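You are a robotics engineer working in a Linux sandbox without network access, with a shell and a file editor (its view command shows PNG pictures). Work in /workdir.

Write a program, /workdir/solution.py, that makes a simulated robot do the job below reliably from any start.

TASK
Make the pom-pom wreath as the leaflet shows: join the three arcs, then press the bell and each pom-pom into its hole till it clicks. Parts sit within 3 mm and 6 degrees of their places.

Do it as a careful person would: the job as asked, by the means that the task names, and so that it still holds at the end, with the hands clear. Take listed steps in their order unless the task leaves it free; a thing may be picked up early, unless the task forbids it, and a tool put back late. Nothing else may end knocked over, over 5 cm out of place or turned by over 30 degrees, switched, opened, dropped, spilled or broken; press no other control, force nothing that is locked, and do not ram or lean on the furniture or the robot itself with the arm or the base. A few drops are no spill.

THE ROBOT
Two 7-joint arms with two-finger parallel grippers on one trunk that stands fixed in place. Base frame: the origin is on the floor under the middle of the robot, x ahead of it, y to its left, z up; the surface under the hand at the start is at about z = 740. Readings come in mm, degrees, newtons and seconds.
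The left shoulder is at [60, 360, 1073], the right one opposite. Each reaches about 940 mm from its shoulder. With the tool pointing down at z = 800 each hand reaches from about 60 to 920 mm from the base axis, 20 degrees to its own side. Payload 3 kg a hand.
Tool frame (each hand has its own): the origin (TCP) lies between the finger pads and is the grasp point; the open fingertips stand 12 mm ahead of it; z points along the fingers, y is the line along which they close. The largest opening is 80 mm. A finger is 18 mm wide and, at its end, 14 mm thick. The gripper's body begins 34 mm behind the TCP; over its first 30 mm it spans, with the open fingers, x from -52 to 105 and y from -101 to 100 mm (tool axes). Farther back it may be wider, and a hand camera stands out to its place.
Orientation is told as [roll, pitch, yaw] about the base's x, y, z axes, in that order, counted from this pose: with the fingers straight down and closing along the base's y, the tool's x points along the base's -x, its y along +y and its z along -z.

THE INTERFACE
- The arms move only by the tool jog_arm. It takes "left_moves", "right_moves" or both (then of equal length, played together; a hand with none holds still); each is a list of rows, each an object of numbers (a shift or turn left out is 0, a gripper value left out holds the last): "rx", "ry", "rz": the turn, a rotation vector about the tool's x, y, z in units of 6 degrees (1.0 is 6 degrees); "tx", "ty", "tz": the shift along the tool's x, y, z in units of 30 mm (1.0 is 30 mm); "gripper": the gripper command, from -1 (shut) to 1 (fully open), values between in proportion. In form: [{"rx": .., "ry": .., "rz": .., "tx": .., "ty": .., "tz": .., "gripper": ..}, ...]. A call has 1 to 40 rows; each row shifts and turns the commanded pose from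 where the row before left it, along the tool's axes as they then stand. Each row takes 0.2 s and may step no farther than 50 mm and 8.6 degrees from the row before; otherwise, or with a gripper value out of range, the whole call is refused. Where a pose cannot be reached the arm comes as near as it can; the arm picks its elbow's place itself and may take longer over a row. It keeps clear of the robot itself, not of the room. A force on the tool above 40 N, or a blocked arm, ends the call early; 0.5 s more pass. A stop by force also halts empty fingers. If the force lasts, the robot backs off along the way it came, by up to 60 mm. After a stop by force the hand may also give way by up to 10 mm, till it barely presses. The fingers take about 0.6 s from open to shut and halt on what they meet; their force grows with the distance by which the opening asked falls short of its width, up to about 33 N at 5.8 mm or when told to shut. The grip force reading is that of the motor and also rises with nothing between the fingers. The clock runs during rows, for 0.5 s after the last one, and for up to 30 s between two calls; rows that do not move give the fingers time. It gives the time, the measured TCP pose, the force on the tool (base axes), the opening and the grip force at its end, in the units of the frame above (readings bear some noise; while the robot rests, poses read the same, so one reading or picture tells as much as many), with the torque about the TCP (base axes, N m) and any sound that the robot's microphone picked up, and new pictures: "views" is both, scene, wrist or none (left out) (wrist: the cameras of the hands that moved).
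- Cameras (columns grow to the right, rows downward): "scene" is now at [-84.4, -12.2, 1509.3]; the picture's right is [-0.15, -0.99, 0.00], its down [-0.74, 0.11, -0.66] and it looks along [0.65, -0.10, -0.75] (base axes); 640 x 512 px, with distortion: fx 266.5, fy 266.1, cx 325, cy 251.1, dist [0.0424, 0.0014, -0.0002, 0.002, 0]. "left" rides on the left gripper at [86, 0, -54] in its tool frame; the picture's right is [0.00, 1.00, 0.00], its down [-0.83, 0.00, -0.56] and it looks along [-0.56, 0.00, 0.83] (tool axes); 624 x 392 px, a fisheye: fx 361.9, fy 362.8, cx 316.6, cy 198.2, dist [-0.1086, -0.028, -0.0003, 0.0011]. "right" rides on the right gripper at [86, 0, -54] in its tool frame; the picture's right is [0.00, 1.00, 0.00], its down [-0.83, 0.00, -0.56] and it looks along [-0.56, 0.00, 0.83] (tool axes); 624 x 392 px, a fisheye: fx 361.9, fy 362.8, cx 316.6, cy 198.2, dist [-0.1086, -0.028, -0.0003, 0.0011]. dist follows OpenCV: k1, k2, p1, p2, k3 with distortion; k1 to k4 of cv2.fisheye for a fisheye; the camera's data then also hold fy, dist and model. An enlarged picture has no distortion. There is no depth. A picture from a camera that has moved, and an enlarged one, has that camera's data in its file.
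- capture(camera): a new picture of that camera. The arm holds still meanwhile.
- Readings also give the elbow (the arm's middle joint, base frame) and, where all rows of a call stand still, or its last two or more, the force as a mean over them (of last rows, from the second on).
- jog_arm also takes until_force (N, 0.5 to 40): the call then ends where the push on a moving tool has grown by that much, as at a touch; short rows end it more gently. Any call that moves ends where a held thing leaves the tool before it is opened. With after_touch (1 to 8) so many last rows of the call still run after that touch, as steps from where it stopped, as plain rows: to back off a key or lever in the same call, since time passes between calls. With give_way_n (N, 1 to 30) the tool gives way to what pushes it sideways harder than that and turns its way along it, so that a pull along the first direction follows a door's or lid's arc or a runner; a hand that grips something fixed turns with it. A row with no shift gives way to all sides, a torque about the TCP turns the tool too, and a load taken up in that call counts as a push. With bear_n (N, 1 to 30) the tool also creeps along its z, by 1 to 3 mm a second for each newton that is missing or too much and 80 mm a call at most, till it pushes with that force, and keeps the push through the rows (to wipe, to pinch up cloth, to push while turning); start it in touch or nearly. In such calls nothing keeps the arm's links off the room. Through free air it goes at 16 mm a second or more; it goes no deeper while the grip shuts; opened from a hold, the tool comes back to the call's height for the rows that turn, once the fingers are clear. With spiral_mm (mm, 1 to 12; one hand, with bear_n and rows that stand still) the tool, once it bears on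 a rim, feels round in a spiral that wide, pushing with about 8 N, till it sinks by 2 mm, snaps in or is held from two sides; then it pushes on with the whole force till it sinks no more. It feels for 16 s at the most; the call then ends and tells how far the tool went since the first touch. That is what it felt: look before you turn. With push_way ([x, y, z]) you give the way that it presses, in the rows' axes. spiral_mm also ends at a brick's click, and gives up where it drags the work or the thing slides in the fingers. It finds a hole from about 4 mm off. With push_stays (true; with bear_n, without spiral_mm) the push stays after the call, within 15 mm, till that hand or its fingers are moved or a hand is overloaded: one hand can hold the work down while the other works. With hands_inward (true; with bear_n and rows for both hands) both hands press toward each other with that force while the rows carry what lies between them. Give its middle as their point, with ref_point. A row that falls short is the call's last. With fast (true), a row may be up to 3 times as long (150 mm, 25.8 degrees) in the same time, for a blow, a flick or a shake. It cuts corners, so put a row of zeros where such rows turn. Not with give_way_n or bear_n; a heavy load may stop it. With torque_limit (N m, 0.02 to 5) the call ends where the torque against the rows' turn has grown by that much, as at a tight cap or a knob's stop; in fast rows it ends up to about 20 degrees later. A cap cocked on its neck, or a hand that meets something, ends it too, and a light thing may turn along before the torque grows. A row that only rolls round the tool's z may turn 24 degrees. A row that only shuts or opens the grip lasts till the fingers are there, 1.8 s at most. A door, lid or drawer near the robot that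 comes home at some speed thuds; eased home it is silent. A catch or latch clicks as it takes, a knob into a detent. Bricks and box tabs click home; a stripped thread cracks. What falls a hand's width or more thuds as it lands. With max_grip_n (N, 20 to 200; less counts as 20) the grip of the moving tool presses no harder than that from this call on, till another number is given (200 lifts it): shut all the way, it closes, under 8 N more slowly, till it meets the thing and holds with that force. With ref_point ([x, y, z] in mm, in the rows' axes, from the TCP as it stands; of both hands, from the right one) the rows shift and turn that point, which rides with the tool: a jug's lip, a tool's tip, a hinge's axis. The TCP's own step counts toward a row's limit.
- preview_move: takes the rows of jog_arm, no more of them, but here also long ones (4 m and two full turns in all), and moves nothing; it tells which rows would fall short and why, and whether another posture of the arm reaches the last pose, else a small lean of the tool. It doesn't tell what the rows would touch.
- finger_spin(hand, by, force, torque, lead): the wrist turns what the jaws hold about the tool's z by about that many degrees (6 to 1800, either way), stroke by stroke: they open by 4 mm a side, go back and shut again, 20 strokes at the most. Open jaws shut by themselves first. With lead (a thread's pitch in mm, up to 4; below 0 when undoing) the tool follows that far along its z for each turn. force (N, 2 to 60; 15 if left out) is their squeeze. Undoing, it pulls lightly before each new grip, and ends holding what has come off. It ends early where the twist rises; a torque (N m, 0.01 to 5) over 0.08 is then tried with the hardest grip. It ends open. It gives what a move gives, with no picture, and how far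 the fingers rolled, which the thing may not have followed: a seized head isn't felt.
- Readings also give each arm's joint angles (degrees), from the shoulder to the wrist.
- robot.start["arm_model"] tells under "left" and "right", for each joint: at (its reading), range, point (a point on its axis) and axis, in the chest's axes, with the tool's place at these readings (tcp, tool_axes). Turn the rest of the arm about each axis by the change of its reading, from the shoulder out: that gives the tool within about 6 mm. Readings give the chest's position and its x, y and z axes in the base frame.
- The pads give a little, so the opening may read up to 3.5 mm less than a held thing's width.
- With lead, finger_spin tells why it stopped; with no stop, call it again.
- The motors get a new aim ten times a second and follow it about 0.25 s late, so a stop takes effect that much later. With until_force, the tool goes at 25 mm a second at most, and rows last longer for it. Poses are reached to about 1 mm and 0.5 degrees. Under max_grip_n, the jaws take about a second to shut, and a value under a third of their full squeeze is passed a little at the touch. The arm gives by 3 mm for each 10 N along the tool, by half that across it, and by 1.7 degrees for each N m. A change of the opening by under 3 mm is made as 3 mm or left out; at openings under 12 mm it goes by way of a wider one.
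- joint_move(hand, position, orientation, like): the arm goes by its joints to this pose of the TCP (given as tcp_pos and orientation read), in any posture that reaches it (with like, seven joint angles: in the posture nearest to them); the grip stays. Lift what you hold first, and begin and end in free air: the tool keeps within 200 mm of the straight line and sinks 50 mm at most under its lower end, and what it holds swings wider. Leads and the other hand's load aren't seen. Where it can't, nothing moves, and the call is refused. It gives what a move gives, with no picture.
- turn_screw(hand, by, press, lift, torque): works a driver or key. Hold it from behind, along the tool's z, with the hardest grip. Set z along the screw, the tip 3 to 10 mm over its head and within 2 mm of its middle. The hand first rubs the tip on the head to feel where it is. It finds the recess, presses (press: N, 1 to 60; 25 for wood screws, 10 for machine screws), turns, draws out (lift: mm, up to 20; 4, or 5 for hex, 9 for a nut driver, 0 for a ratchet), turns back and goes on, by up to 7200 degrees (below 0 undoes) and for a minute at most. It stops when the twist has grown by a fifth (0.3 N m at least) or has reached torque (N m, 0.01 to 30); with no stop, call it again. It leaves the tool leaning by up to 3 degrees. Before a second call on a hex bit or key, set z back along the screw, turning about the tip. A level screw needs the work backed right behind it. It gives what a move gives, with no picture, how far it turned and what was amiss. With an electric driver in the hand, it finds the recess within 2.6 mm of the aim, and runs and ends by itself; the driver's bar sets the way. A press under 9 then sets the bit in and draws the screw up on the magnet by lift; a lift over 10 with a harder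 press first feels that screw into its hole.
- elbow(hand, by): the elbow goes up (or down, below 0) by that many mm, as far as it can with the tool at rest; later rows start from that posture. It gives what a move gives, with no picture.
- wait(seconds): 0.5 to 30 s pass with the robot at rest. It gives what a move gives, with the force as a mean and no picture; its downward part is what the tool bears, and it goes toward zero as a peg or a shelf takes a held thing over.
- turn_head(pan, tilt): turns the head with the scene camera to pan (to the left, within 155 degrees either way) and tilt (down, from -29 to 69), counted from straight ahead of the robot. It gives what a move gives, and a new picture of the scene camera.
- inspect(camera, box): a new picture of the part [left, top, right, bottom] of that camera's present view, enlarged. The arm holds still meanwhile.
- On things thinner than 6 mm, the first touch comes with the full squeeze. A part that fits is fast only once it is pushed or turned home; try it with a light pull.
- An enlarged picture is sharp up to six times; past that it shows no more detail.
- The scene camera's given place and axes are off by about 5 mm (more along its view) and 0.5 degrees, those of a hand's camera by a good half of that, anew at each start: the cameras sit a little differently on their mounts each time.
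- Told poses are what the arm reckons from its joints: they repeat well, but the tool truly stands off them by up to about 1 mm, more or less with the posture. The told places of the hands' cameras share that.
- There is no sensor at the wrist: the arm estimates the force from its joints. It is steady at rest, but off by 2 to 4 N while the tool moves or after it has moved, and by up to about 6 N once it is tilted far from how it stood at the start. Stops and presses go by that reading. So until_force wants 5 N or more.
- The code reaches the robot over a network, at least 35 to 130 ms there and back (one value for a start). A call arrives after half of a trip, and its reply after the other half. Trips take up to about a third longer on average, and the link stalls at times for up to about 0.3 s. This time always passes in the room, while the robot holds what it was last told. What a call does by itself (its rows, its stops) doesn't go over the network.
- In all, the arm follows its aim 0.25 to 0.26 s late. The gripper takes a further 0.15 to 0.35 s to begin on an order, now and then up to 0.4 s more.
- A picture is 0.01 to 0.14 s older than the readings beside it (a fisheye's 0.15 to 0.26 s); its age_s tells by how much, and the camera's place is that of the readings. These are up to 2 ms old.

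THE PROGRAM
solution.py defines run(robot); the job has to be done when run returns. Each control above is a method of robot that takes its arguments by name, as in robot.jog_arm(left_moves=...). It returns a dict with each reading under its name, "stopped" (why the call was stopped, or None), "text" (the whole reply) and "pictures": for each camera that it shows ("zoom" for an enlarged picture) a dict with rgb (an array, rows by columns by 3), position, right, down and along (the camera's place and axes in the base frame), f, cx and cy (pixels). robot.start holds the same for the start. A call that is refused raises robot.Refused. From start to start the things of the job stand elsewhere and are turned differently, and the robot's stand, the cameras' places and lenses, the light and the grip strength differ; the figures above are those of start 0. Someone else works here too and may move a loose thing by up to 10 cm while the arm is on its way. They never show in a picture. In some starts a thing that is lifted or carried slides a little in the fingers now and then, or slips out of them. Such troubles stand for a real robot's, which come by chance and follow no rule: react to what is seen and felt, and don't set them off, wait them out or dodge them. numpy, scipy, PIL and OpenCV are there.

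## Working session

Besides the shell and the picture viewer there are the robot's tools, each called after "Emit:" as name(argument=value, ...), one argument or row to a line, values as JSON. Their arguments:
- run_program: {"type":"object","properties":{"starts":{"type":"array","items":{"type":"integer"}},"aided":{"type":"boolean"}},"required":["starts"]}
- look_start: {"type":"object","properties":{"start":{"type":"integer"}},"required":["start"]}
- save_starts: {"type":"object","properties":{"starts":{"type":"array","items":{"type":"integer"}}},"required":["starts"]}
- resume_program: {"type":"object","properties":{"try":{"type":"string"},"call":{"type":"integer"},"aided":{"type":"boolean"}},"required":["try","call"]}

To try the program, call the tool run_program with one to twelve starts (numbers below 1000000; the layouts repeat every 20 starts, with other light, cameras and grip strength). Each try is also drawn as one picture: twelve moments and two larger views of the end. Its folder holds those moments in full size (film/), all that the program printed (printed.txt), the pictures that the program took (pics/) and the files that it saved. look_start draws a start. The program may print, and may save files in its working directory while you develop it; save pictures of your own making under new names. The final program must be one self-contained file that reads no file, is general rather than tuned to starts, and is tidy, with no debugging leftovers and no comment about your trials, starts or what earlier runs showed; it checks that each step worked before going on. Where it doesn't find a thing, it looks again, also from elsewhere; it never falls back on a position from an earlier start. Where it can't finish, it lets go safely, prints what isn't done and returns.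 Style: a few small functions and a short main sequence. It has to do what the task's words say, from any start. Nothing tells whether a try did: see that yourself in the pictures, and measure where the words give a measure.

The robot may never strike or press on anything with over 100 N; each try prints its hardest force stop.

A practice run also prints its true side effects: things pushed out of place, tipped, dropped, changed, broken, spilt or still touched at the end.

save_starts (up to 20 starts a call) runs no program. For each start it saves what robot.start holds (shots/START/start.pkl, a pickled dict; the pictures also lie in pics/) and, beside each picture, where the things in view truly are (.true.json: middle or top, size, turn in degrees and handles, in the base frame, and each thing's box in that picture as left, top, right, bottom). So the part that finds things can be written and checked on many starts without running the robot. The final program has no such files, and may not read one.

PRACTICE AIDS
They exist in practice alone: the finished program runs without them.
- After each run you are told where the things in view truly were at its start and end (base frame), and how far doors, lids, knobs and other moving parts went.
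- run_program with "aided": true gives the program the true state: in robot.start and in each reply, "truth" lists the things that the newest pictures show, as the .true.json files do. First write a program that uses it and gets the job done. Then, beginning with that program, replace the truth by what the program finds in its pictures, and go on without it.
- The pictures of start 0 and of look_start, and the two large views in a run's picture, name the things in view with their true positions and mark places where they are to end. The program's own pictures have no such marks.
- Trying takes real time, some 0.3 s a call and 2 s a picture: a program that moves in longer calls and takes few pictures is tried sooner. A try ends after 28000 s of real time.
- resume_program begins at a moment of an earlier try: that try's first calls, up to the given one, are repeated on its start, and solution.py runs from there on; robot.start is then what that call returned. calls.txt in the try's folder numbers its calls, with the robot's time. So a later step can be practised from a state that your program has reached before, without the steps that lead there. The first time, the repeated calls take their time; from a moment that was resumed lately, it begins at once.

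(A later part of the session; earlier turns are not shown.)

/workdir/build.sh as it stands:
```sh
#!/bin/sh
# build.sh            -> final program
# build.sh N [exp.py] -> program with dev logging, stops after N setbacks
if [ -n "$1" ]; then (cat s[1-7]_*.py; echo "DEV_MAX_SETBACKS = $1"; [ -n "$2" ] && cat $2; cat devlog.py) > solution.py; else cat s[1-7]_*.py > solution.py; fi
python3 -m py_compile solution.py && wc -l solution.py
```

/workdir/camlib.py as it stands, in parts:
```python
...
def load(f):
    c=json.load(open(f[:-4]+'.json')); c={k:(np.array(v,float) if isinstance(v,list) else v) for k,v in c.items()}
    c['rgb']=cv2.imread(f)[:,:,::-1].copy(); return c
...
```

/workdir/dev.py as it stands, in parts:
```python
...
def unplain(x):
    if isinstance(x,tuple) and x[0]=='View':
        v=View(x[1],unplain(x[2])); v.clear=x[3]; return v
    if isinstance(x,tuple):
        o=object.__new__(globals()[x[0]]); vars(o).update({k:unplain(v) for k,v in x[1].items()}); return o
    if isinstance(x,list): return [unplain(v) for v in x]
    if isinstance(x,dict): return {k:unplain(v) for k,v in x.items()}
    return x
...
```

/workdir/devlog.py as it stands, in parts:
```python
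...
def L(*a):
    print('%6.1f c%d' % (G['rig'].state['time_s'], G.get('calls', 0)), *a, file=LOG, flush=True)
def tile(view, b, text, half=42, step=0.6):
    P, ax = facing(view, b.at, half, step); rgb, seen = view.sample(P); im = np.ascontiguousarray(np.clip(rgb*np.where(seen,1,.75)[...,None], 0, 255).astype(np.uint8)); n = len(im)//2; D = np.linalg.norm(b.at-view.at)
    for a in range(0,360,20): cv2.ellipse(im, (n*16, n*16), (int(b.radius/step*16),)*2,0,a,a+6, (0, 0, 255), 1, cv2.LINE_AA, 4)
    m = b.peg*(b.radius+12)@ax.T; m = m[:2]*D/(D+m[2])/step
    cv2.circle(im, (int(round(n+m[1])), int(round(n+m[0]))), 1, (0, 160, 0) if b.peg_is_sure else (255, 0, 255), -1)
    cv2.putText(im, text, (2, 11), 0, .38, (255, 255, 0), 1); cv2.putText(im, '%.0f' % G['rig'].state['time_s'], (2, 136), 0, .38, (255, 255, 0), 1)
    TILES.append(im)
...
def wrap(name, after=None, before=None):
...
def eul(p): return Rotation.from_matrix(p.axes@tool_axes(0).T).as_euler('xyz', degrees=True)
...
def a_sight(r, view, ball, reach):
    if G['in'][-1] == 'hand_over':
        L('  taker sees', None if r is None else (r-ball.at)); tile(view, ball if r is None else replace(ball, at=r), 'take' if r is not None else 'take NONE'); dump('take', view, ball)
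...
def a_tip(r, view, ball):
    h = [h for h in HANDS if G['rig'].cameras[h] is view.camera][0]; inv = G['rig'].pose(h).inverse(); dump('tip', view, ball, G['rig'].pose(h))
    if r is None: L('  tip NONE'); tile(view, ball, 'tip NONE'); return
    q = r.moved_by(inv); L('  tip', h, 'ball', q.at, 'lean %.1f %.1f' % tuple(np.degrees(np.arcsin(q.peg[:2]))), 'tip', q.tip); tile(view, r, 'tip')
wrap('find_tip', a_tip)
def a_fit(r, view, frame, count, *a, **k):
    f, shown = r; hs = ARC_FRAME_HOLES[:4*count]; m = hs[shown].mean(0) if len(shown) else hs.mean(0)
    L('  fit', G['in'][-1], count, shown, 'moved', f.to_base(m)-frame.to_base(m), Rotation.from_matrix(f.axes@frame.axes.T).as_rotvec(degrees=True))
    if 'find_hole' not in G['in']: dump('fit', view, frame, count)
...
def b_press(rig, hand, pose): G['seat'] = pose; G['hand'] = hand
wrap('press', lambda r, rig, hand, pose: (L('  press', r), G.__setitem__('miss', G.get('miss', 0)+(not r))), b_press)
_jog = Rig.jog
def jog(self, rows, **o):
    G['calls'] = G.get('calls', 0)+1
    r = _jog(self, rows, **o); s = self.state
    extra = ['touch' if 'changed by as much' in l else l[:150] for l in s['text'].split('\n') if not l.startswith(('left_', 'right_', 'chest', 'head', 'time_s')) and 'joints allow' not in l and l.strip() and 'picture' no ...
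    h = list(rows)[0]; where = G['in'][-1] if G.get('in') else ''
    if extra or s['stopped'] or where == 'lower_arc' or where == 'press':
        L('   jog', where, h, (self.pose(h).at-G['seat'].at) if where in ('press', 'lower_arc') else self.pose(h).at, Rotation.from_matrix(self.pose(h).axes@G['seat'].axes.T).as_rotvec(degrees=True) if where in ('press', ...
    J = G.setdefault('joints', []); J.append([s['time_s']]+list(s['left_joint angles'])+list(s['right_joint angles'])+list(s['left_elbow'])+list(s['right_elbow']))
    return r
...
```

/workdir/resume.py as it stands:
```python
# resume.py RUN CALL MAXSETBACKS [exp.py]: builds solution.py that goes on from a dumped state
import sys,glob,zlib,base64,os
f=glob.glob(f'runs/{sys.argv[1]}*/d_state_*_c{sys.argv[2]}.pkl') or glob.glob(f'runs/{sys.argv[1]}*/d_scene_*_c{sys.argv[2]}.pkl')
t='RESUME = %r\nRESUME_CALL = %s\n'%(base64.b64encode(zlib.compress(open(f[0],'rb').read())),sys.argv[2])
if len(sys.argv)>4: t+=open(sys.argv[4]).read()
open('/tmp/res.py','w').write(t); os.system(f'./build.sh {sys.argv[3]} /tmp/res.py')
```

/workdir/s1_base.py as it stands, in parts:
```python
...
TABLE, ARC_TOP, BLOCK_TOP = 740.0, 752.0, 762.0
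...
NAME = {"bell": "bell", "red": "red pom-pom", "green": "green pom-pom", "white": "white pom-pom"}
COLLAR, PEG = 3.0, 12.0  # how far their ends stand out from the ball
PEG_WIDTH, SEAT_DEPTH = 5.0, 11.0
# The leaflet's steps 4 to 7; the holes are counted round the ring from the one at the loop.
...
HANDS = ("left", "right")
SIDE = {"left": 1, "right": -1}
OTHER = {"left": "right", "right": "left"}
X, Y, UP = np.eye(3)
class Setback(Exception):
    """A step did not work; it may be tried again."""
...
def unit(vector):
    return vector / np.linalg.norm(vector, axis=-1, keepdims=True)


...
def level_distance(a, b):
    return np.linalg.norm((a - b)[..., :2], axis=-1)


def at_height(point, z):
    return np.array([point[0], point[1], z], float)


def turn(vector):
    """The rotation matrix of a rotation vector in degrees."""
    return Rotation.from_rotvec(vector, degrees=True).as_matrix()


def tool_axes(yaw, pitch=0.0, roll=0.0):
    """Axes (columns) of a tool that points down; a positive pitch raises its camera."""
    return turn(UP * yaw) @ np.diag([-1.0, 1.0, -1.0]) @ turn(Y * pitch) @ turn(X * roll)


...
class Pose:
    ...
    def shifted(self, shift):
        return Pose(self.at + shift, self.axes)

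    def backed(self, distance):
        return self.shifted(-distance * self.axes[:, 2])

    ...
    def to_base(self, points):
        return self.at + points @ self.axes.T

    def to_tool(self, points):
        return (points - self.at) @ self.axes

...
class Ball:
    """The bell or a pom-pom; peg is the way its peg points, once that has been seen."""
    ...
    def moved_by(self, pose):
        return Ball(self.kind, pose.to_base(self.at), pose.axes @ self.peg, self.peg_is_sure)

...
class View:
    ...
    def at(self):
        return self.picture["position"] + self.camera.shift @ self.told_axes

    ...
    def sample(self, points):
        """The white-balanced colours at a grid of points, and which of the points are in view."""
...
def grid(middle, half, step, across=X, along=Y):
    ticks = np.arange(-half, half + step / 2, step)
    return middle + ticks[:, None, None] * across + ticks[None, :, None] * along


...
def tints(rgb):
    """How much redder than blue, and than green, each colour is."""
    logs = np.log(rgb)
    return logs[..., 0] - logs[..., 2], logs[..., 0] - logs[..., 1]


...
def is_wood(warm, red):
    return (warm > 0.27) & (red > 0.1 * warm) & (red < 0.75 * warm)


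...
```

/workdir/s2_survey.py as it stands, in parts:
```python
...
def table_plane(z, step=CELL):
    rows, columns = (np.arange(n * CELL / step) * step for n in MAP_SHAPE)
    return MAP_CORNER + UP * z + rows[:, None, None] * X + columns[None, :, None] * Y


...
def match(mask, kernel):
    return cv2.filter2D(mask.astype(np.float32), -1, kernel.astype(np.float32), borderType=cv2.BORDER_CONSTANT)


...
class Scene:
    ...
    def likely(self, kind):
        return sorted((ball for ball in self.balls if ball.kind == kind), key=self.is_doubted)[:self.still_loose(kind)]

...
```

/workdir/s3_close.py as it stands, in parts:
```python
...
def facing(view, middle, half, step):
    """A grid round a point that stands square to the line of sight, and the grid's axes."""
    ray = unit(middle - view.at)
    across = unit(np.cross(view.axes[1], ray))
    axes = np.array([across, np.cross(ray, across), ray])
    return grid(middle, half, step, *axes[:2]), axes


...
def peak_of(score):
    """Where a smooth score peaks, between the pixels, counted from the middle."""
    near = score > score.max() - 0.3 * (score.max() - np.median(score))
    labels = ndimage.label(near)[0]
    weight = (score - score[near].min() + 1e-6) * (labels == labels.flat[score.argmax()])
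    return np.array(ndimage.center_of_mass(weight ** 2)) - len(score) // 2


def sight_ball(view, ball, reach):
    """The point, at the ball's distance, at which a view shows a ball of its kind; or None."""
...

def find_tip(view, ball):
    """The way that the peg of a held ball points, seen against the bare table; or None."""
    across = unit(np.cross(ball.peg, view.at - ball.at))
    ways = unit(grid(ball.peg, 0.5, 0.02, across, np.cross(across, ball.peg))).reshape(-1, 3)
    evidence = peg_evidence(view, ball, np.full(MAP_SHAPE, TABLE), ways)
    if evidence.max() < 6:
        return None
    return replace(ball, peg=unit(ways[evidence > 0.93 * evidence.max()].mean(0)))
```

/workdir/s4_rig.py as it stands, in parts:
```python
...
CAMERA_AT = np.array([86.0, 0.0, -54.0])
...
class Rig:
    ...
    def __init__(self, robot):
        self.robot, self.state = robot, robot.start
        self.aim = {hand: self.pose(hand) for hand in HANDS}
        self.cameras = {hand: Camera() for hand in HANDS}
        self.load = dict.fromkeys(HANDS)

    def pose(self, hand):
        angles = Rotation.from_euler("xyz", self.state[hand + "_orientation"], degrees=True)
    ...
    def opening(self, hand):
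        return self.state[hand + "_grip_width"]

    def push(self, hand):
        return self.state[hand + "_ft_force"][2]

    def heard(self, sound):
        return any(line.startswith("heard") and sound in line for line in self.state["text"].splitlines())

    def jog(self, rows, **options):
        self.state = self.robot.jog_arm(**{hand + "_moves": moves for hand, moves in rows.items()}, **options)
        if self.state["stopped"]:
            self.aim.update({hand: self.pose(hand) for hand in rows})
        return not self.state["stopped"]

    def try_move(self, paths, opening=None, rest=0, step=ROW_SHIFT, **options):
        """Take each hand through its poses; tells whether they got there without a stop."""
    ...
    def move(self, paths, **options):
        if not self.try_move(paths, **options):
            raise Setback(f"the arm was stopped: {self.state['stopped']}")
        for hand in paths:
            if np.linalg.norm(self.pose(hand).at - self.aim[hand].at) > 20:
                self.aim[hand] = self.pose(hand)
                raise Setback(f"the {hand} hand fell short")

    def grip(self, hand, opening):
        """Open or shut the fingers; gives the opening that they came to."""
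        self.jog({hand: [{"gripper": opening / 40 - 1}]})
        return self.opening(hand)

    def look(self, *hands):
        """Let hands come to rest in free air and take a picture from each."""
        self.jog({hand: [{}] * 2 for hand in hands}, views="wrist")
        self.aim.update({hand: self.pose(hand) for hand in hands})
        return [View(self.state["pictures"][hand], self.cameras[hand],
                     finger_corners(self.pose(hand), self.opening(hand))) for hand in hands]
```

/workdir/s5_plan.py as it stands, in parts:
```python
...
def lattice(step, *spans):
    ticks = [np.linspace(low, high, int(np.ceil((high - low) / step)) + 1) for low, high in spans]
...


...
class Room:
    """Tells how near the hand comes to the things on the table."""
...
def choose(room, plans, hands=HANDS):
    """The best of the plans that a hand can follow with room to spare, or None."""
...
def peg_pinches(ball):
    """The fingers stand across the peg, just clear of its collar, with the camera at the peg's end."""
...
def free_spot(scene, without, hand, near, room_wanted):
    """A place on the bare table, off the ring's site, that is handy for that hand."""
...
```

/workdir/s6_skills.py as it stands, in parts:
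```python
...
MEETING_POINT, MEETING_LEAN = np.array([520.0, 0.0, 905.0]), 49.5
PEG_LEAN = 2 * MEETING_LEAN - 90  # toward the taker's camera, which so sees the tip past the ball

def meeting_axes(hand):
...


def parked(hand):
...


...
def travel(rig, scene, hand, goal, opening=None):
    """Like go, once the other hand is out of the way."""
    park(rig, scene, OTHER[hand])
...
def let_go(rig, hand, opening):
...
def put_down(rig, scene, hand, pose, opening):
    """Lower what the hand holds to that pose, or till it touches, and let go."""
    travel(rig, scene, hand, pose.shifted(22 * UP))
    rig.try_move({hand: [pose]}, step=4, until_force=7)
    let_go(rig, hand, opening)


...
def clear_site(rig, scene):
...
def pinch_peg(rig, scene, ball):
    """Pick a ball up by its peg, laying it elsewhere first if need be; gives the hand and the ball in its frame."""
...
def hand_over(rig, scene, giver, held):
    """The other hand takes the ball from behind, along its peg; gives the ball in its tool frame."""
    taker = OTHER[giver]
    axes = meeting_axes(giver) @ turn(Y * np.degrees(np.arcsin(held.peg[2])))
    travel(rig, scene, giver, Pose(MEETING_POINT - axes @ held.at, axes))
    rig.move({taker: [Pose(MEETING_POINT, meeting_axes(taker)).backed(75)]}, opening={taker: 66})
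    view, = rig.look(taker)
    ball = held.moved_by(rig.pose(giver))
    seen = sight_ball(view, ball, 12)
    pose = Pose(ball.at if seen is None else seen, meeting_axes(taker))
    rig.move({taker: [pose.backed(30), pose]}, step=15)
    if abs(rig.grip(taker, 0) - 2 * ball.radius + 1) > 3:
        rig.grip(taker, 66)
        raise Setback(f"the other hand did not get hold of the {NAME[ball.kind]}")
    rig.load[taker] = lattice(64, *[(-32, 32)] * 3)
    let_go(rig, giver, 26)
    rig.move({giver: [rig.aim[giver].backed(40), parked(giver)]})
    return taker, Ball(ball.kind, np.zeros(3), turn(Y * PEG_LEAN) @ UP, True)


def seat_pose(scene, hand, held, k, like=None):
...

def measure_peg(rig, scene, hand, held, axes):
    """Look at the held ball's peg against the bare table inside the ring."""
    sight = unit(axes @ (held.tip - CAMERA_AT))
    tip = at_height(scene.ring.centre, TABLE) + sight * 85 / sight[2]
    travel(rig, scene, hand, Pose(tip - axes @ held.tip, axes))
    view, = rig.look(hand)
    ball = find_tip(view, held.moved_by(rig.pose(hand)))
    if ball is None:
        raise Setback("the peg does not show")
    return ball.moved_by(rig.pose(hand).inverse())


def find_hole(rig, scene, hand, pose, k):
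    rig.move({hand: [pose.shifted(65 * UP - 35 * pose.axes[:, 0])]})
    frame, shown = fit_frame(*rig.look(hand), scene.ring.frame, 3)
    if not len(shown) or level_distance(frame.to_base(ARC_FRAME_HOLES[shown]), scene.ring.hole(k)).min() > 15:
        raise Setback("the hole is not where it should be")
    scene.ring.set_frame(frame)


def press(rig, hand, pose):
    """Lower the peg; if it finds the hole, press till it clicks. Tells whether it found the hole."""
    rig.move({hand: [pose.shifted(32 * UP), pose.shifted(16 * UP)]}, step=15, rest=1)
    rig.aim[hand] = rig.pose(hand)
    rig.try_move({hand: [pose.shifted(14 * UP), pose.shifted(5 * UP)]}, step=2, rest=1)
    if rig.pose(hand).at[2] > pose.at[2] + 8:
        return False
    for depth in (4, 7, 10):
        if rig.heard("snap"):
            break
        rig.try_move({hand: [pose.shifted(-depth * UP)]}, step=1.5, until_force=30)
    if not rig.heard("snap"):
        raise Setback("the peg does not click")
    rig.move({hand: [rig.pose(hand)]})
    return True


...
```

View /workdir/v/a.png

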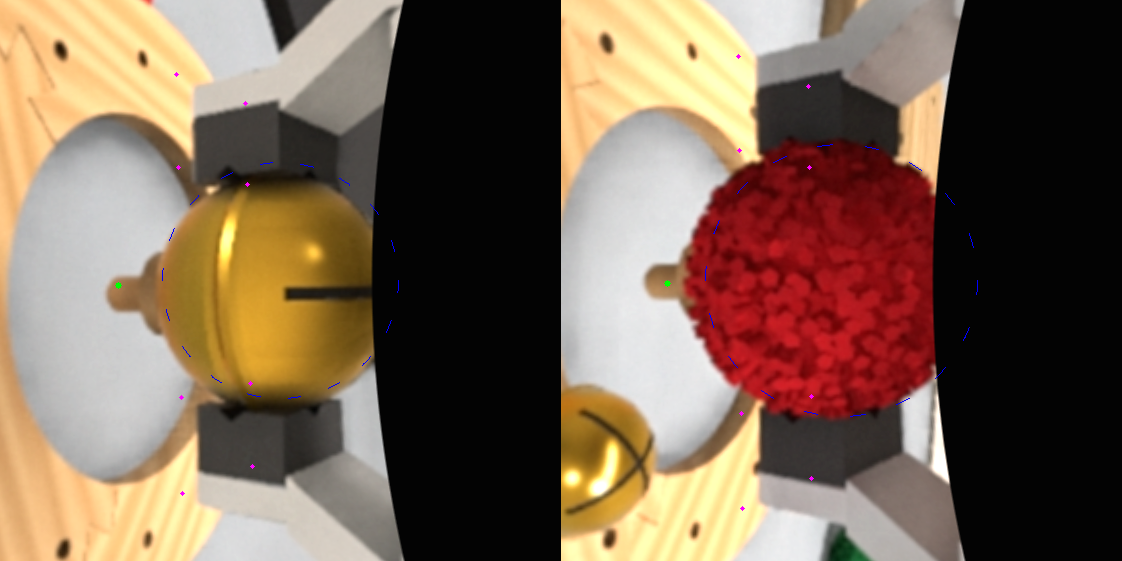

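```bash
cd /workdir && cat > e2.py <<'EOF'
def EXPERIMENT(rig, scene):
    def tr(tag, hand, kind):
        rig.jog({h: [{}] * 2 for h in HANDS}, views='both')
        p = rig.pose(hand)
        c = [x for x in rig.state.get('truth', []) if kind in x['name'] and ('pom' in x['name'] or 'bell' in x['name'])]
        if not c: L('   T', tag, 'unseen'); return
        x = min(c, key=lambda x: np.linalg.norm(np.array(x['centre']) - p.at))
        L('   T', tag, hand, 'bbox in tool', p.to_tool(np.array(x['centre'], float)), 'tilt', x['tilt'], 'yaw', x['yaw'], 'tool', eul(p), 'w', rig.opening(hand), 'F', rig.state[hand + '_ft_force'])
    for kind, k in (('red', 4), ('red', 8), ('green', 2), ('green', 6)):
        ball = min(scene.likely(kind), key=lambda ball: (choose(Room(scene, [ball]), peg_pinches(ball)) is None, not ball.peg_is_sure))
        giver, held = pinch_peg(rig, scene, ball)
        L('  held', held.at, held.peg, 'bbox', held.at + 6 * held.peg)
        tr('lifted', giver, kind)
        taker = OTHER[giver]
        axes = meeting_axes(giver) @ turn(Y * np.degrees(np.arcsin(held.peg[2])))
        travel(rig, scene, giver, Pose(MEETING_POINT - axes @ held.at, axes))
        rig.move({taker: [Pose(MEETING_POINT, meeting_axes(taker)).backed(75)]}, opening={taker: 66})
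        view, = rig.look(taker)
        b = held.moved_by(rig.pose(giver))
        seen = sight_ball(view, b, 12)
        L('  seen', seen - b.at)
        tr('meeting', giver, kind)
        pose = Pose(seen, meeting_axes(taker))
        rig.move({taker: [pose.backed(30), pose]}, step=15)
        L('  taker err', pose.to_tool(rig.pose(taker).at))
        tr('around', taker, kind)
        L('  taker err', pose.to_tool(rig.pose(taker).at))
        rig.grip(taker, 0)
        tr('gripped', taker, kind)
        rig.load[taker] = lattice(64, *[(-32, 32)] * 3)
        let_go(rig, giver, 26)
        rig.move({giver: [rig.aim[giver].backed(40), parked(giver)]})
        tr('alone', taker, kind)
        held = Ball(kind, np.zeros(3), turn(Y * PEG_LEAN) @ UP, True)
        pose = seat_pose(scene, taker, held, k)
        try: measure_peg(rig, scene, taker, held, pose.axes)
        except Setback: pass
        tr('upright', taker, kind)
        spot = free_spot(scene, [], taker, np.array([500, 400 * SIDE[taker], 0]), 60)
        put_down(rig, scene, taker, Pose(at_height(spot, 773), tool_axes(-45 * SIDE[taker])), 60)
        scene.fixed[level_distance(table_plane(TABLE), spot) < 50] = 780
EOF
python3 resume.py 019_start27 89 9 e2.py
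```

```text
1621 solution.py
```

Emit:
resume_program(
  try="019_start27",
  call=89,
  aided=true,
)

```text
start 27: the program ran to its end; ended at 216 s after 11 calls; force stops 0; side effects: wreath red2 is still touched; picture: runs/023_start27/film.png
truly, at the start (base frame, mm): hanger arc middle [692.0, 148.0, 746.0], turned -74.0 degrees; wreath arc middle [511.0, 142.0, 746.0], turned 74.0 degrees; wreath arc middle [583.0, -27.0, 746.0], turned -179.0 degrees; big white pom-pom middle [645.0, 337.0, 760.0], turned 44.0 degrees; wreath bell middle [741.0, -239.0, 758.0], turned 141.0 degrees; big white pom-pom middle [739.0, 173.0, 757.0], turned 29.0 degrees; big green pom-pom middle [566.0, -278.0, 760.0], turned 61.0 degrees; big white pom-pom middle [605.0, -78.0, 764.0], turned -88.0 degrees; big red pom-pom middle [590.0, 507.0, 760.0], turned -30.0 degrees; big white pom-pom middle [694.0, 258.0, 760.0], turned 154.0 degrees; big green pom-pom middle [619.0, 193.0, 763.0], turned -23.0 degrees; big white pom-pom middle [444.0, -196.0, 760.0], turned -4.0 degrees; big red pom-pom middle [485.0, -283.0, 760.0], turned 161.0 degrees; big white pom-pom middle [744.0, -81.0, 760.0], turned 94.0 degrees; big green pom-pom middle [457.0, 467.0, 760.0], turned -6.0 degrees; turned post middle [583.0, -377.0, 825.0], turned -90.0 degrees
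truly, at the end (base frame, mm): hanger arc middle [342.0, 62.0, 746.0], turned 59.0 degrees; wreath arc middle [470.0, 55.0, 746.0], turned -61.0 degrees; wreath arc middle [408.0, -48.0, 746.0], turned 179.0 degrees; big white pom-pom middle [645.0, 337.0, 760.0], turned 44.0 degrees; wreath bell middle [741.0, -239.0, 758.0], turned 141.0 degrees; big white pom-pom middle [499.0, 270.0, 757.0], turned -51.0 degrees; big green pom-pom middle [566.0, -278.0, 760.0], turned 61.0 degrees; big white pom-pom middle [420.0, -331.0, 760.0], turned -140.0 degrees; big red pom-pom middle [590.0, 507.0, 760.0], turned -30.0 degrees; big white pom-pom middle [694.0, 258.0, 760.0], turned 154.0 degrees; big green pom-pom middle [592.0, 121.0, 760.0], turned 162.0 degrees; big white pom-pom middle [444.0, -196.0, 760.0], turned -4.0 degrees; big red pom-pom middle [520.0, -5.0, 899.0], turned -91.0 degrees; big white pom-pom middle [744.0, -81.0, 760.0], turned 94.0 degrees; big green pom-pom middle [457.0, 467.0, 760.0], turned -6.0 degrees; pom-pom block middle [595.0, -170.0, 751.0], turned -90.0 degrees
IndexError: list index out of range
time 216.1 misses 0
```

```bash
cd /workdir && cut -c1-220 runs/023_start27/log.txt | tail -22
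```

```text
 191.3 c89 stand_clear
 201.3 c92   observe red True [ 492.4 -285.1  760.1] moved [0.3 0.1 0.6] peg 159 el 2 turned 5 True 895
 207.4 c96   grasped right [ 461.  -273.   761.8] [  0.   -0.2 -20.6] err [-0.   0.2 -0.3] w 4.4 cost -10
 207.4 c96   held [-33.6  -0.    1.8] [ 1.  0. -0.] bbox [-27.6   0.    1.6]
 208.3 c97    T lifted right bbox in tool [-26.5  -0.5   2.5] tilt 90 yaw 66.0 tool [  0.   -0.1 -20.6] w 4.4 F [0.1, 0.9, 1.5]
 216.1 c100 IndexError: list index out of range
```

```bash
cd /workdir && sed -i "s/if G\['in'\]\[-1\] == 'hand_over':/if G['in'][-1:] == ['hand_over']:/; s/L('  fit', G\['in'\]\[-1\],/L('  fit', ''.join(G['in'][-1:]),/" devlog.py && python3 resume.py 019_start27 89 9 e2.py
```

```text
1621 solution.py
```

Emit:
resume_program(
  try="019_start27",
  call=89,
  aided=true,
)

```text
start 27: the program ran to its end; ended at 389 s after 116 calls; force stops 0; side effects: none; picture: runs/024_start27/film.png
truly, at the start (base frame, mm): hanger arc middle [692.0, 148.0, 746.0], turned -74.0 degrees; wreath arc middle [511.0, 142.0, 746.0], turned 74.0 degrees; wreath arc middle [583.0, -27.0, 746.0], turned -179.0 degrees; big white pom-pom middle [645.0, 337.0, 760.0], turned 44.0 degrees; wreath bell middle [741.0, -239.0, 758.0], turned 141.0 degrees; big white pom-pom middle [739.0, 173.0, 757.0], turned 29.0 degrees; big green pom-pom middle [566.0, -278.0, 760.0], turned 61.0 degrees; big white pom-pom middle [605.0, -78.0, 764.0], turned -88.0 degrees; big red pom-pom middle [590.0, 507.0, 760.0], turned -30.0 degrees; big white pom-pom middle [694.0, 258.0, 760.0], turned 154.0 degrees; big green pom-pom middle [619.0, 193.0, 763.0], turned -23.0 degrees; big white pom-pom middle [444.0, -196.0,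 760.0], turned -4.0 degrees; big red pom-pom middle [485.0, -283.0, 760.0], turned 161.0 degrees; big white pom-pom middle [744.0, -81.0, 760.0], turned 94.0 degrees; big green pom-pom middle [457.0, 467.0, 760.0], turned -6.0 degrees; turned post middle [583.0, -377.0, 825.0], turned -90.0 degrees
truly, at the end (base frame, mm): hanger arc middle [342.0, 62.0, 746.0], turned 59.0 degrees; wreath arc middle [470.0, 55.0, 746.0], turned -61.0 degrees; wreath arc middle [408.0, -48.0, 746.0], turned 179.0 degrees; big white pom-pom middle [645.0, 337.0, 760.0], turned 44.0 degrees; wreath bell middle [741.0, -239.0, 758.0], turned 141.0 degrees; big white pom-pom middle [499.0, 270.0, 757.0], turned -51.0 degrees; big green pom-pom middle [566.0, -278.0, 760.0], turned 61.0 degrees; big white pom-pom middle [420.0, -331.0, 760.0], turned -140.0 degrees; big red pom-pom middle [526.0, -257.0, 765.0], turned -110.0 degrees; big white pom-pom middle [694.0, 258.0, 760.0], turned 154.0 degrees; big green pom-pom middle [566.0, 504.0, 763.0], turned -59.0 degrees; big white pom-pom middle [444.0, -196.0, 760.0], turned -4.0 degrees; big red pom-pom middle [608.0, 253.0, 765.0], turned 143.0 degrees; big white pom-pom middle [744.0, -81.0, 760.0], turned 94.0 degrees; big green pom-pom middle [469.0, -484.0, 765.0], turned -153.0 degrees; pom-pom block middle [609.0, 421.0, 751.0], turned -78.0 degrees
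SystemError: too many setbacks: experiment over
time 388.7 misses 0
```

```bash
cd /workdir && cut -c1-200 runs/024_start27/log.txt | grep -v "observe\|grasped\|aside"; python3 t14.py runs/024_start27 >/dev/null
```

```text
 191.3 c89 stand_clear
 207.2 c96   held [-33.3   0.    1.5] [ 1. -0. -0.] bbox [-27.3   0.    1.3]
 208.1 c97    T lifted right bbox in tool [-25.3  -0.4   1.9] tilt 90 yaw 79.0 tool [  0.1  -0.2 -20.8] w 4.4 F [-1.6, 0.7, -0.3]
 215.8 c100   seen [ 0.8 -0.   0.3]
 216.8 c101    T meeting right bbox in tool [-25.2  -0.    0.9] tilt 39 yaw -91.0 tool [ -0.1 -51.6  89.7] w 4.4 F [-0.4, -0.1, 0.4]
 218.8 c102   taker err [ 0.   0.5 -0.1]
 219.7 c103    T around left bbox in tool [ 1.9 -1.2  7.9] tilt 39 yaw -91.0 tool [  0.2 -49.6 -89.9] w 66.1 F [-2.5, 0.3, 1.2]
 219.7 c103   taker err [-0.1  0.4 -0.6]
 222.4 c105    T gripped left bbox in tool [ 1.4 -0.   8.7] tilt 39 yaw -92.0 tool [  0.  -49.6 -89.9] w 38.6 F [-4.9, -0.1, 1.7]
 227.9 c109    T alone left bbox in tool [1.9 0.6 8.1] tilt 39 yaw -92.0 tool [  0.  -49.6 -89.9] w 38.6 F [1.1, -0.3, 3.0]
 232.3 c111   tip left ball [0. 0. 0.] lean 10.7 -1.1 tip [ 6.  -0.6 31.4]
 233.3 c112    T upright left bbox in tool [1.1 0.3 8.5] tilt 2 yaw -17.0 tool [ -0.   -9.1 -16.1] w 38.6 F [0.3, 1.2, 0.5]
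 238.2 c114    jog  left [571.4 285.  774.2]  F [1.0, -0.9, 2.2] w 38.6 ['touch']
 268.8 c132   held [-34.1   0.    2.2] [ 1.  0. -0.] bbox [-28.1   0.    2.2]
 269.7 c133    T lifted left bbox in tool [-27.1  -0.5   2.9] tilt 90 yaw -92.0 tool [  0.    0.2 178.5] w 4.6 F [1.6, -1.2, -0.7]
 276.9 c136   seen [ 0.4 -0.1 -1.1]
 277.9 c137    T meeting left bbox in tool [-26.   -0.3   2.4] tilt 40 yaw 70.0 tool [ -0.1 -49.6 -89.6] w 4.6 F [-1.3, -2.2, -1.0]
 279.7 c138   taker err [-0.5 -0.6  0.4]
 280.7 c139    T around right bbox in tool [1.  1.5 7.4] tilt 40 yaw 70.0 tool [  0.3 -49.6  89.5] w 66.4 F [1.4, 0.4, 2.0]
 280.7 c139   taker err [-0.4 -0.7 -0.1]
 283.0 c141    T gripped right bbox in tool [ 0.9 -0.3  7.3] tilt 40 yaw 70.0 tool [  0.5 -49.6  89.9] w 37.8 F [-2.4, 0.7, 1.7]
 288.3 c145    T alone right bbox in tool [ 1.2 -0.8  7.4] tilt 40 yaw 70.0 tool [  0.4 -49.6  90. ] w 37.8 F [-1.4, 1.2, 0.3]
 291.5 c147   tip NONE
 291.5 c147 SETBACK the peg does not show []
 292.5 c148    T upright right bbox in tool [ 1.7 -0.4  6.9] tilt 0 yaw 89.0 tool [  0.2  -9.  104. ] w 37.8 F [-1.2, 2.0, 1.7]
 313.0 c159   held [-33.6   0.    1.9] [ 1.  0. -0.] bbox [-27.6   0.    1.7]
 313.9 c160    T lifted left bbox in tool [-26.6  -0.2   1. ] tilt 90 yaw -105.0 tool [ -0.2  -0.1 173.5] w 4.4 F [3.0, -0.5, -1.1]
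 321.2 c163   seen [0.7 0.  0.3]
 322.2 c164    T meeting left bbox in tool [-26.2   0.2   1.2] tilt 40 yaw 89.0 tool [ -0.2 -50.7 -89.8] w 4.4 F [-2.6, -2.6, 0.3]
 323.9 c165   taker err [-0.1 -0.3 -0.5]
 324.9 c166    T around right bbox in tool [1.1 0.9 8.1] tilt 40 yaw 89.0 tool [ -0.2 -49.5  90.1] w 65.7 F [0.2, 0.1, -0.5]
 324.9 c166   taker err [-0.3 -0.4 -0.5]
 327.7 c168    T gripped right bbox in tool [ 1.3 -0.5  7.8] tilt 40 yaw 89.0 tool [ -0.  -49.5  90.1] w 38.6 F [-3.1, -1.0, -0.3]
 334.4 c172    T alone right bbox in tool [ 1.  -1.   7.8] tilt 40 yaw 89.0 tool [ -0.1 -49.5  90.1] w 38.6 F [-0.6, 0.3, 0.7]
 337.6 c174   tip NONE
 337.6 c174 SETBACK the peg does not show []
 338.6 c175    T upright right bbox in tool [1.1 0.2 7.4] tilt 1 yaw 103.0 tool [ -0.1  -9.1 103.6] w 38.6 F [-1.5, 1.4, -0.6]
 343.9 c177    jog  right [ 433.9 -519.9  773.6]  F [-1.3, 1.0, 1.4] w 38.6 ['touch']
 357.8 c185   held [-33.4  -0.    1.7] [ 1.  0. -0.] bbox [-27.4   0.    1.7]
 358.7 c186    T lifted right bbox in tool [-26.9  -0.1   2. ] tilt 90 yaw 163.0 tool [ 0.1  0.  72.1] w 4.4 F [-1.3, 1.7, -0.3]
 364.5 c189   seen [ 0.7 -0.1  0.9]
 365.6 c190    T meeting right bbox in tool [-26.7  -0.5   1.8] tilt 41 yaw 139.0 tool [  0.3 -49.5  90.2] w 4.4 F [-0.5, 0.8, 0.7]
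 367.4 c191   taker err [ 0.5 -0.1  0.9]
 368.3 c192    T around left bbox in tool [ 1.7 -0.3  6. ] tilt 41 yaw 139.0 tool [ -0.3 -49.5 -89.8] w 66.6 F [-1.1, -0.2, 0.1]
 368.3 c192   taker err [0.2 0.  1.2]
 370.9 c194    T gripped left bbox in tool [1.8 0.1 6. ] tilt 41 yaw 138.0 tool [ -0.4 -49.5 -89.8] w 38.2 F [-2.1, 0.0, 0.1]
 376.1 c198    T alone left bbox in tool [ 1.4 -0.2  6.3] tilt 41 yaw 138.0 tool [ -0.4 -49.5 -89.8] w 38.0 F [-0.5, -0.1, 0.7]
 380.0 c200   tip left ball [0. 0. 0.] lean 4.0 2.5 tip [ 2.2  1.4 31.9]
 381.0 c201    T upright left bbox in tool [ 1.4 -0.1  6.9] tilt 1 yaw 84.0 tool [   0.1   -9.  -136.3] w 38.0 F [2.4, -1.3, 1.3]
 388.7 c205 SystemError: too many setbacks: experiment over
```

```bash
cd /workdir && python3 - <<'EOF'
s=open('s3_close.py').read()
i=s.index('def find_tip')
s=s[:i]+'''def find_tip(view, ball):
    """The point at which a view shows the end of a held ball's peg against the bare table; or None."""
    step = 0.25
    plane, axes = facing(view, ball.tip, 17, step)
    rgb, seen = view.sample(plane)
    wood = is_wood(*tints(cv2.GaussianBlur(rgb, (0, 0), 1.5))) & seen
    *sideways, away = axes @ ball.peg
    outward = unit(np.array(sideways))
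    pixels = grid(np.zeros(3), 7, step)[..., :2]
    along, across = pixels @ outward, pixels @ [-outward[1], outward[0]]
    off = np.hypot(np.maximum(along, 0) / max(abs(away), 0.3), across) - PEG_WIDTH / 2
    edge = off * np.exp(-off ** 2 / 2) * (along > -2.5)
    inner, outer = np.maximum(-edge, 0), np.maximum(edge, 0)
    score = match(wood, inner / inner.sum() - outer / outer.sum())[28:-28, 28:-28]
    if score.max() < 0.6:
        return None
    return ball.tip + peak_of(np.maximum(score, 0.7 * score.max())) * step @ axes[:2]
'''
open('s3_close.py','w').write(s)
s=open('s1_base.py').read()
s=s.replace("PEG_WIDTH, SEAT_DEPTH = 5.0, 11.0","PEG_WIDTH, SEAT_DEPTH = 5.5, PEG - COLLAR")
open('s1_base.py','w').write(s)
EOF
cat > t14.py <<'EOF'
from dev import *
import glob,sys
ims=[]
for f in sorted(sum([glob.glob('runs/'+a+'*/d_tip_*') for a in sys.argv[1:]],[])):
    view, ball, pose = unplain(pickle.load(open(f,'rb')))
    t=find_tip(view,ball)
    print(f, None if t is None else (pose.to_tool(t), pose.to_tool(t)-pose.to_tool(ball.tip)))
    P, ax = facing(view, ball.tip, 17, 0.2); rgb, seen = view.sample(P)
    im = np.ascontiguousarray(np.clip(rgb*1.2, 0, 255).astype(np.uint8)); n=len(im)//2
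    def px(p):
        m=(p-ball.tip)@ax.T/0.2
        return (int(round(n+m[1])), int(round(n+m[0])))
    cv2.circle(im,px(ball.tip),1,(0,0,255),-1)
    if t is not None: cv2.circle(im,px(t),2,(0,255,0),-1)
    ims.append(im)
ims+=[ims[0]*0]*(-len(ims)%7)
cv2.imwrite('v/a.png', np.vstack([np.hstack(ims[i:i+7]) for i in range(0,len(ims),7)])[...,::-1])
EOF
python3 t14.py 022 024
```

```text
runs/022_start27/d_tip_0227_c106.pkl (array([ 4.62,  1.51, 29.2 ]), array([0.  , 1.51, 0.06]))
runs/022_start27/d_tip_0290_c147.pkl (array([ 6.25, -0.14, 32.78]), array([ 1.25, -0.14,  1.17]))
runs/024_start27/d_tip_0232_c111.pkl (array([ 5.5 , -0.63, 32.06]), array([ 0.49, -0.63,  0.45]))
runs/024_start27/d_tip_0291_c147.pkl (array([ 5.59, -0.49, 32.17]), array([ 0.59, -0.49,  0.56]))
runs/024_start27/d_tip_0337_c174.pkl (array([ 5.59, -0.08, 32.16]), array([ 0.59, -0.08,  0.56]))
runs/024_start27/d_tip_0380_c200.pkl (array([ 4.41,  1.48, 31.09]), array([-0.6 ,  1.48, -0.52]))
```

```bash
cd /workdir && python3 - <<'EOF'
s=open('s6_skills.py').read()
i=s.index('def measure_peg'); j=s.index('def find_hole')
s=s[:i]+'''def measure_peg(rig, scene, hand, held, axes):
    """Look at the held ball's peg against the bare table inside the ring; gives the ball as it sits."""
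    sight = unit(axes @ (held.tip - CAMERA_AT))
    tip = at_height(scene.ring.centre, TABLE) + sight * 85 / sight[2]
    travel(rig, scene, hand, Pose(tip - axes @ held.tip, axes))
    view, = rig.look(hand)
    tip = find_tip(view, held.moved_by(rig.pose(hand)))
    if tip is None:
        raise Setback("the peg does not show")
    return replace(held, at=held.at + rig.pose(hand).to_tool(tip) - held.tip)


'''+s[j:]
i=s.index('def press')
s=s[:i]+'''def press(rig, hand, seat):
    """Push the peg down till it clicks or the force is reached; tells whether it clicked."""
    height = rig.pose(hand).at[2] - seat.at[2]
    height, rig.sounds = min(height - 3, SEAT_DEPTH - 7), ""
    for _ in range(6):
        reached = rig.try_move({hand: [seat.shifted(height * UP)]}, step=2, rest=1)
        missing = PRESS_FORCE - rig.push(hand)
        if "snap" in rig.sounds or missing < 3 or not reached:
            break
        height -= min(missing / ARM_STIFFNESS, 6)
    return "snap" in rig.sounds


def insert(rig, hand, seat, held):
    """Set the peg on the hole and press it home; if it misses, gives how high it came to stand."""
    rig.move({hand: [seat.shifted(30 * UP), seat.shifted((SEAT_DEPTH + 5) * UP)]}, step=15, rest=1)
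    rig.aim[hand] = rig.pose(hand)
    for _ in range(3):
        clicked = press(rig, hand, seat)
        short = rig.pose(hand).at[2] - seat.at[2]
        rig.try_move({hand: [rig.pose(hand)]})
        if clicked:
            return None
        if short > SEAT_DEPTH - 3.5:
            return short
        rig.grip(hand, 2 * held.radius + 6)  # a peg that jams rights itself once it is let go
        rig.grip(hand, 0)
    raise Setback("the peg does not click")


def fit_ball(rig, scene, kind, k):
    """Steps 4 to 7: fetch a ball of that kind and press it into hole k."""
    clear_site(rig, scene)
    balls = scene.likely(kind)
    if not balls:
        raise Setback(f"no loose {NAME[kind]} is in sight")
    ball = min(balls, key=lambda ball: (choose(Room(scene, [ball]), peg_pinches(ball)) is None, not ball.peg_is_sure))
    hand, held = hand_over(rig, scene, *pinch_peg(rig, scene, ball))
    seat = seat_pose(scene, hand, held, k)
    for guess in (0 * X, 0 * X, 2 * X, -2 * X, 2 * Y, -2 * Y):
        held = measure_peg(rig, scene, hand, held, seat.axes)
        find_hole(rig, scene, hand, seat_pose(scene, hand, held, k, seat), k)
        seat = seat_pose(scene, hand, held, k, seat)
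        short = insert(rig, hand, seat.shifted(seat.axes @ guess), held)
        if short is None:
            scene.filled[k] = kind
            return let_go(rig, hand, 2 * held.radius + 10)
        sight = unit(held.tip - CAMERA_AT)
        held.at = held.at + sight * (SEAT_DEPTH - short) / (seat.axes @ sight)[2]
        rig.move({hand: [rig.aim[hand].shifted(30 * UP)]}, step=10)
    raise Setback("the peg does not find the hole")
'''
s=s.replace("return taker, Ball(ball.kind, np.zeros(3), turn(Y * PEG_LEAN) @ UP, True)","return taker, Ball(ball.kind, 1.0 * UP, turn(Y * PEG_LEAN) @ UP, True)")
s=s.replace("PEG_LEAN = 2","PRESS_FORCE, ARM_STIFFNESS = 31.0, 3.3\nPEG_LEAN = 2")
s=s.replace("travel(rig, scene, hand, pose.shifted(22 * UP))","travel(rig, scene, hand, pose.shifted(28 * UP))")
open('s6_skills.py','w').write(s)
s=open('s4_rig.py').read()
s=s.replace('''    def heard(self, sound):
        return any(line.startswith("heard") and sound in line for line in self.state["text"].splitlines())

''','')
s=s.replace('''        self.load = dict.fromkeys(HANDS)
''','''        self.load = dict.fromkeys(HANDS)
        self.sounds = ""
''')
s=s.replace('''        if self.state["stopped"]:
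            self.aim''','''        self.sounds += "".join(line for line in self.state["text"].splitlines() if line.startswith("heard"))
        if self.state["stopped"]:
            self.aim''')
open('s4_rig.py','w').write(s)
s=open('devlog.py').read()
s=s.replace("q = r.moved_by(inv); L('  tip', h, 'ball', q.at, 'lean %.1f %.1f' % tuple(np.degrees(np.arcsin(q.peg[:2]))), 'tip', q.tip); tile(view, r, 'tip')","L('  tip', h, inv.to_base(r), 'off', inv.to_base(r)-inv.to_base(ball.tip)); tile(view, replace(ball, at=ball.at+r-ball.tip), 'tip')")
s=s.replace("wrap('press', lambda r, rig, hand, pose: (L('  press', r), G.__setitem__('miss', G.get('miss', 0)+(not r))), b_press)","wrap('press', lambda r, rig, hand, pose: (L('  press', r, 'yaw %.0f' % eul(pose)[2]), G.__setitem__('miss', G.get('miss', 0)+(not r))), b_press)")
s=s.replace("and 'picture' not in l]","and 'picture' not in l and 'stops so far' not in l]")
open('devlog.py','w').write(s)
EOF
python3 resume.py 019_start27 89 3
```

```text
1602 solution.py
```

Emit:
resume_program(
  try="019_start27",
  call=89,
)

```text
start 27: the program ran to its end; ended at 1201 s after 554 calls; force stops 0; side effects: none; picture: runs/025_start27/film.png
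truly, at the start (base frame, mm): hanger arc middle [692.0, 148.0, 746.0], turned -74.0 degrees; wreath arc middle [511.0, 142.0, 746.0], turned 74.0 degrees; wreath arc middle [583.0, -27.0, 746.0], turned -179.0 degrees; big white pom-pom middle [645.0, 337.0, 760.0], turned 44.0 degrees; wreath bell middle [741.0, -239.0, 758.0], turned 141.0 degrees; big white pom-pom middle [739.0, 173.0, 757.0], turned 29.0 degrees; big green pom-pom middle [566.0, -278.0, 760.0], turned 61.0 degrees; big white pom-pom middle [605.0, -78.0, 764.0], turned -88.0 degrees; big red pom-pom middle [590.0, 507.0, 760.0], turned -30.0 degrees; big white pom-pom middle [694.0, 258.0, 760.0], turned 154.0 degrees; big green pom-pom middle [619.0, 193.0, 763.0], turned -23.0 degrees; big white pom-pom middle [444.0, -196.0, 760.0], turned -4.0 degrees; big red pom-pom middle [485.0, -283.0, 760.0], turned 161.0 degrees; big white pom-pom middle [744.0, -81.0, 760.0], turned 94.0 degrees; big green pom-pom middle [457.0, 467.0, 760.0], turned -6.0 degrees; turned post middle [583.0, -377.0, 825.0], turned -90.0 degrees
truly, at the end (base frame, mm): hanger arc middle [347.0, 63.0, 746.0], turned 59.0 degrees; wreath arc middle [476.0, 57.0, 746.0], turned -61.0 degrees; wreath arc middle [414.0, -47.0, 746.0], turned 179.0 degrees; big white pom-pom middle [500.0, -1.0, 768.0], turned 77.0 degrees; wreath bell middle [353.0, 86.0, 765.0], turned -138.0 degrees; big white pom-pom middle [478.0, 85.0, 768.0], turned 119.0 degrees; big green pom-pom middle [440.0, 108.0, 768.0], turned -1.0 degrees; big white pom-pom middle [330.0, 46.0, 768.0], turned -89.0 degrees; big red pom-pom middle [501.0, 44.0, 768.0], turned 110.0 degrees; big white pom-pom middle [436.0, -63.0, 768.0], turned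 14.0 degrees; big green pom-pom middle [476.0, -41.0, 768.0], turned 85.0 degrees; big white pom-pom middle [351.0, -38.0, 768.0], turned -63.0 degrees; big red pom-pom middle [391.0, -62.0, 768.0], turned -17.0 degrees; big white pom-pom middle [392.0, 108.0, 768.0], turned -156.0 degrees; big green pom-pom middle [329.0, 1.0, 768.0], turned 104.0 degrees; turned post middle [583.0, -377.0, 825.0], turned -90.0 degrees
Setback: the right hand fell short.
Setback: the peg of a green pom-pom cannot be reached.
Setback: the fingers shut to 0 mm, not to 6.
Done.
time 1200.7 misses 3
```

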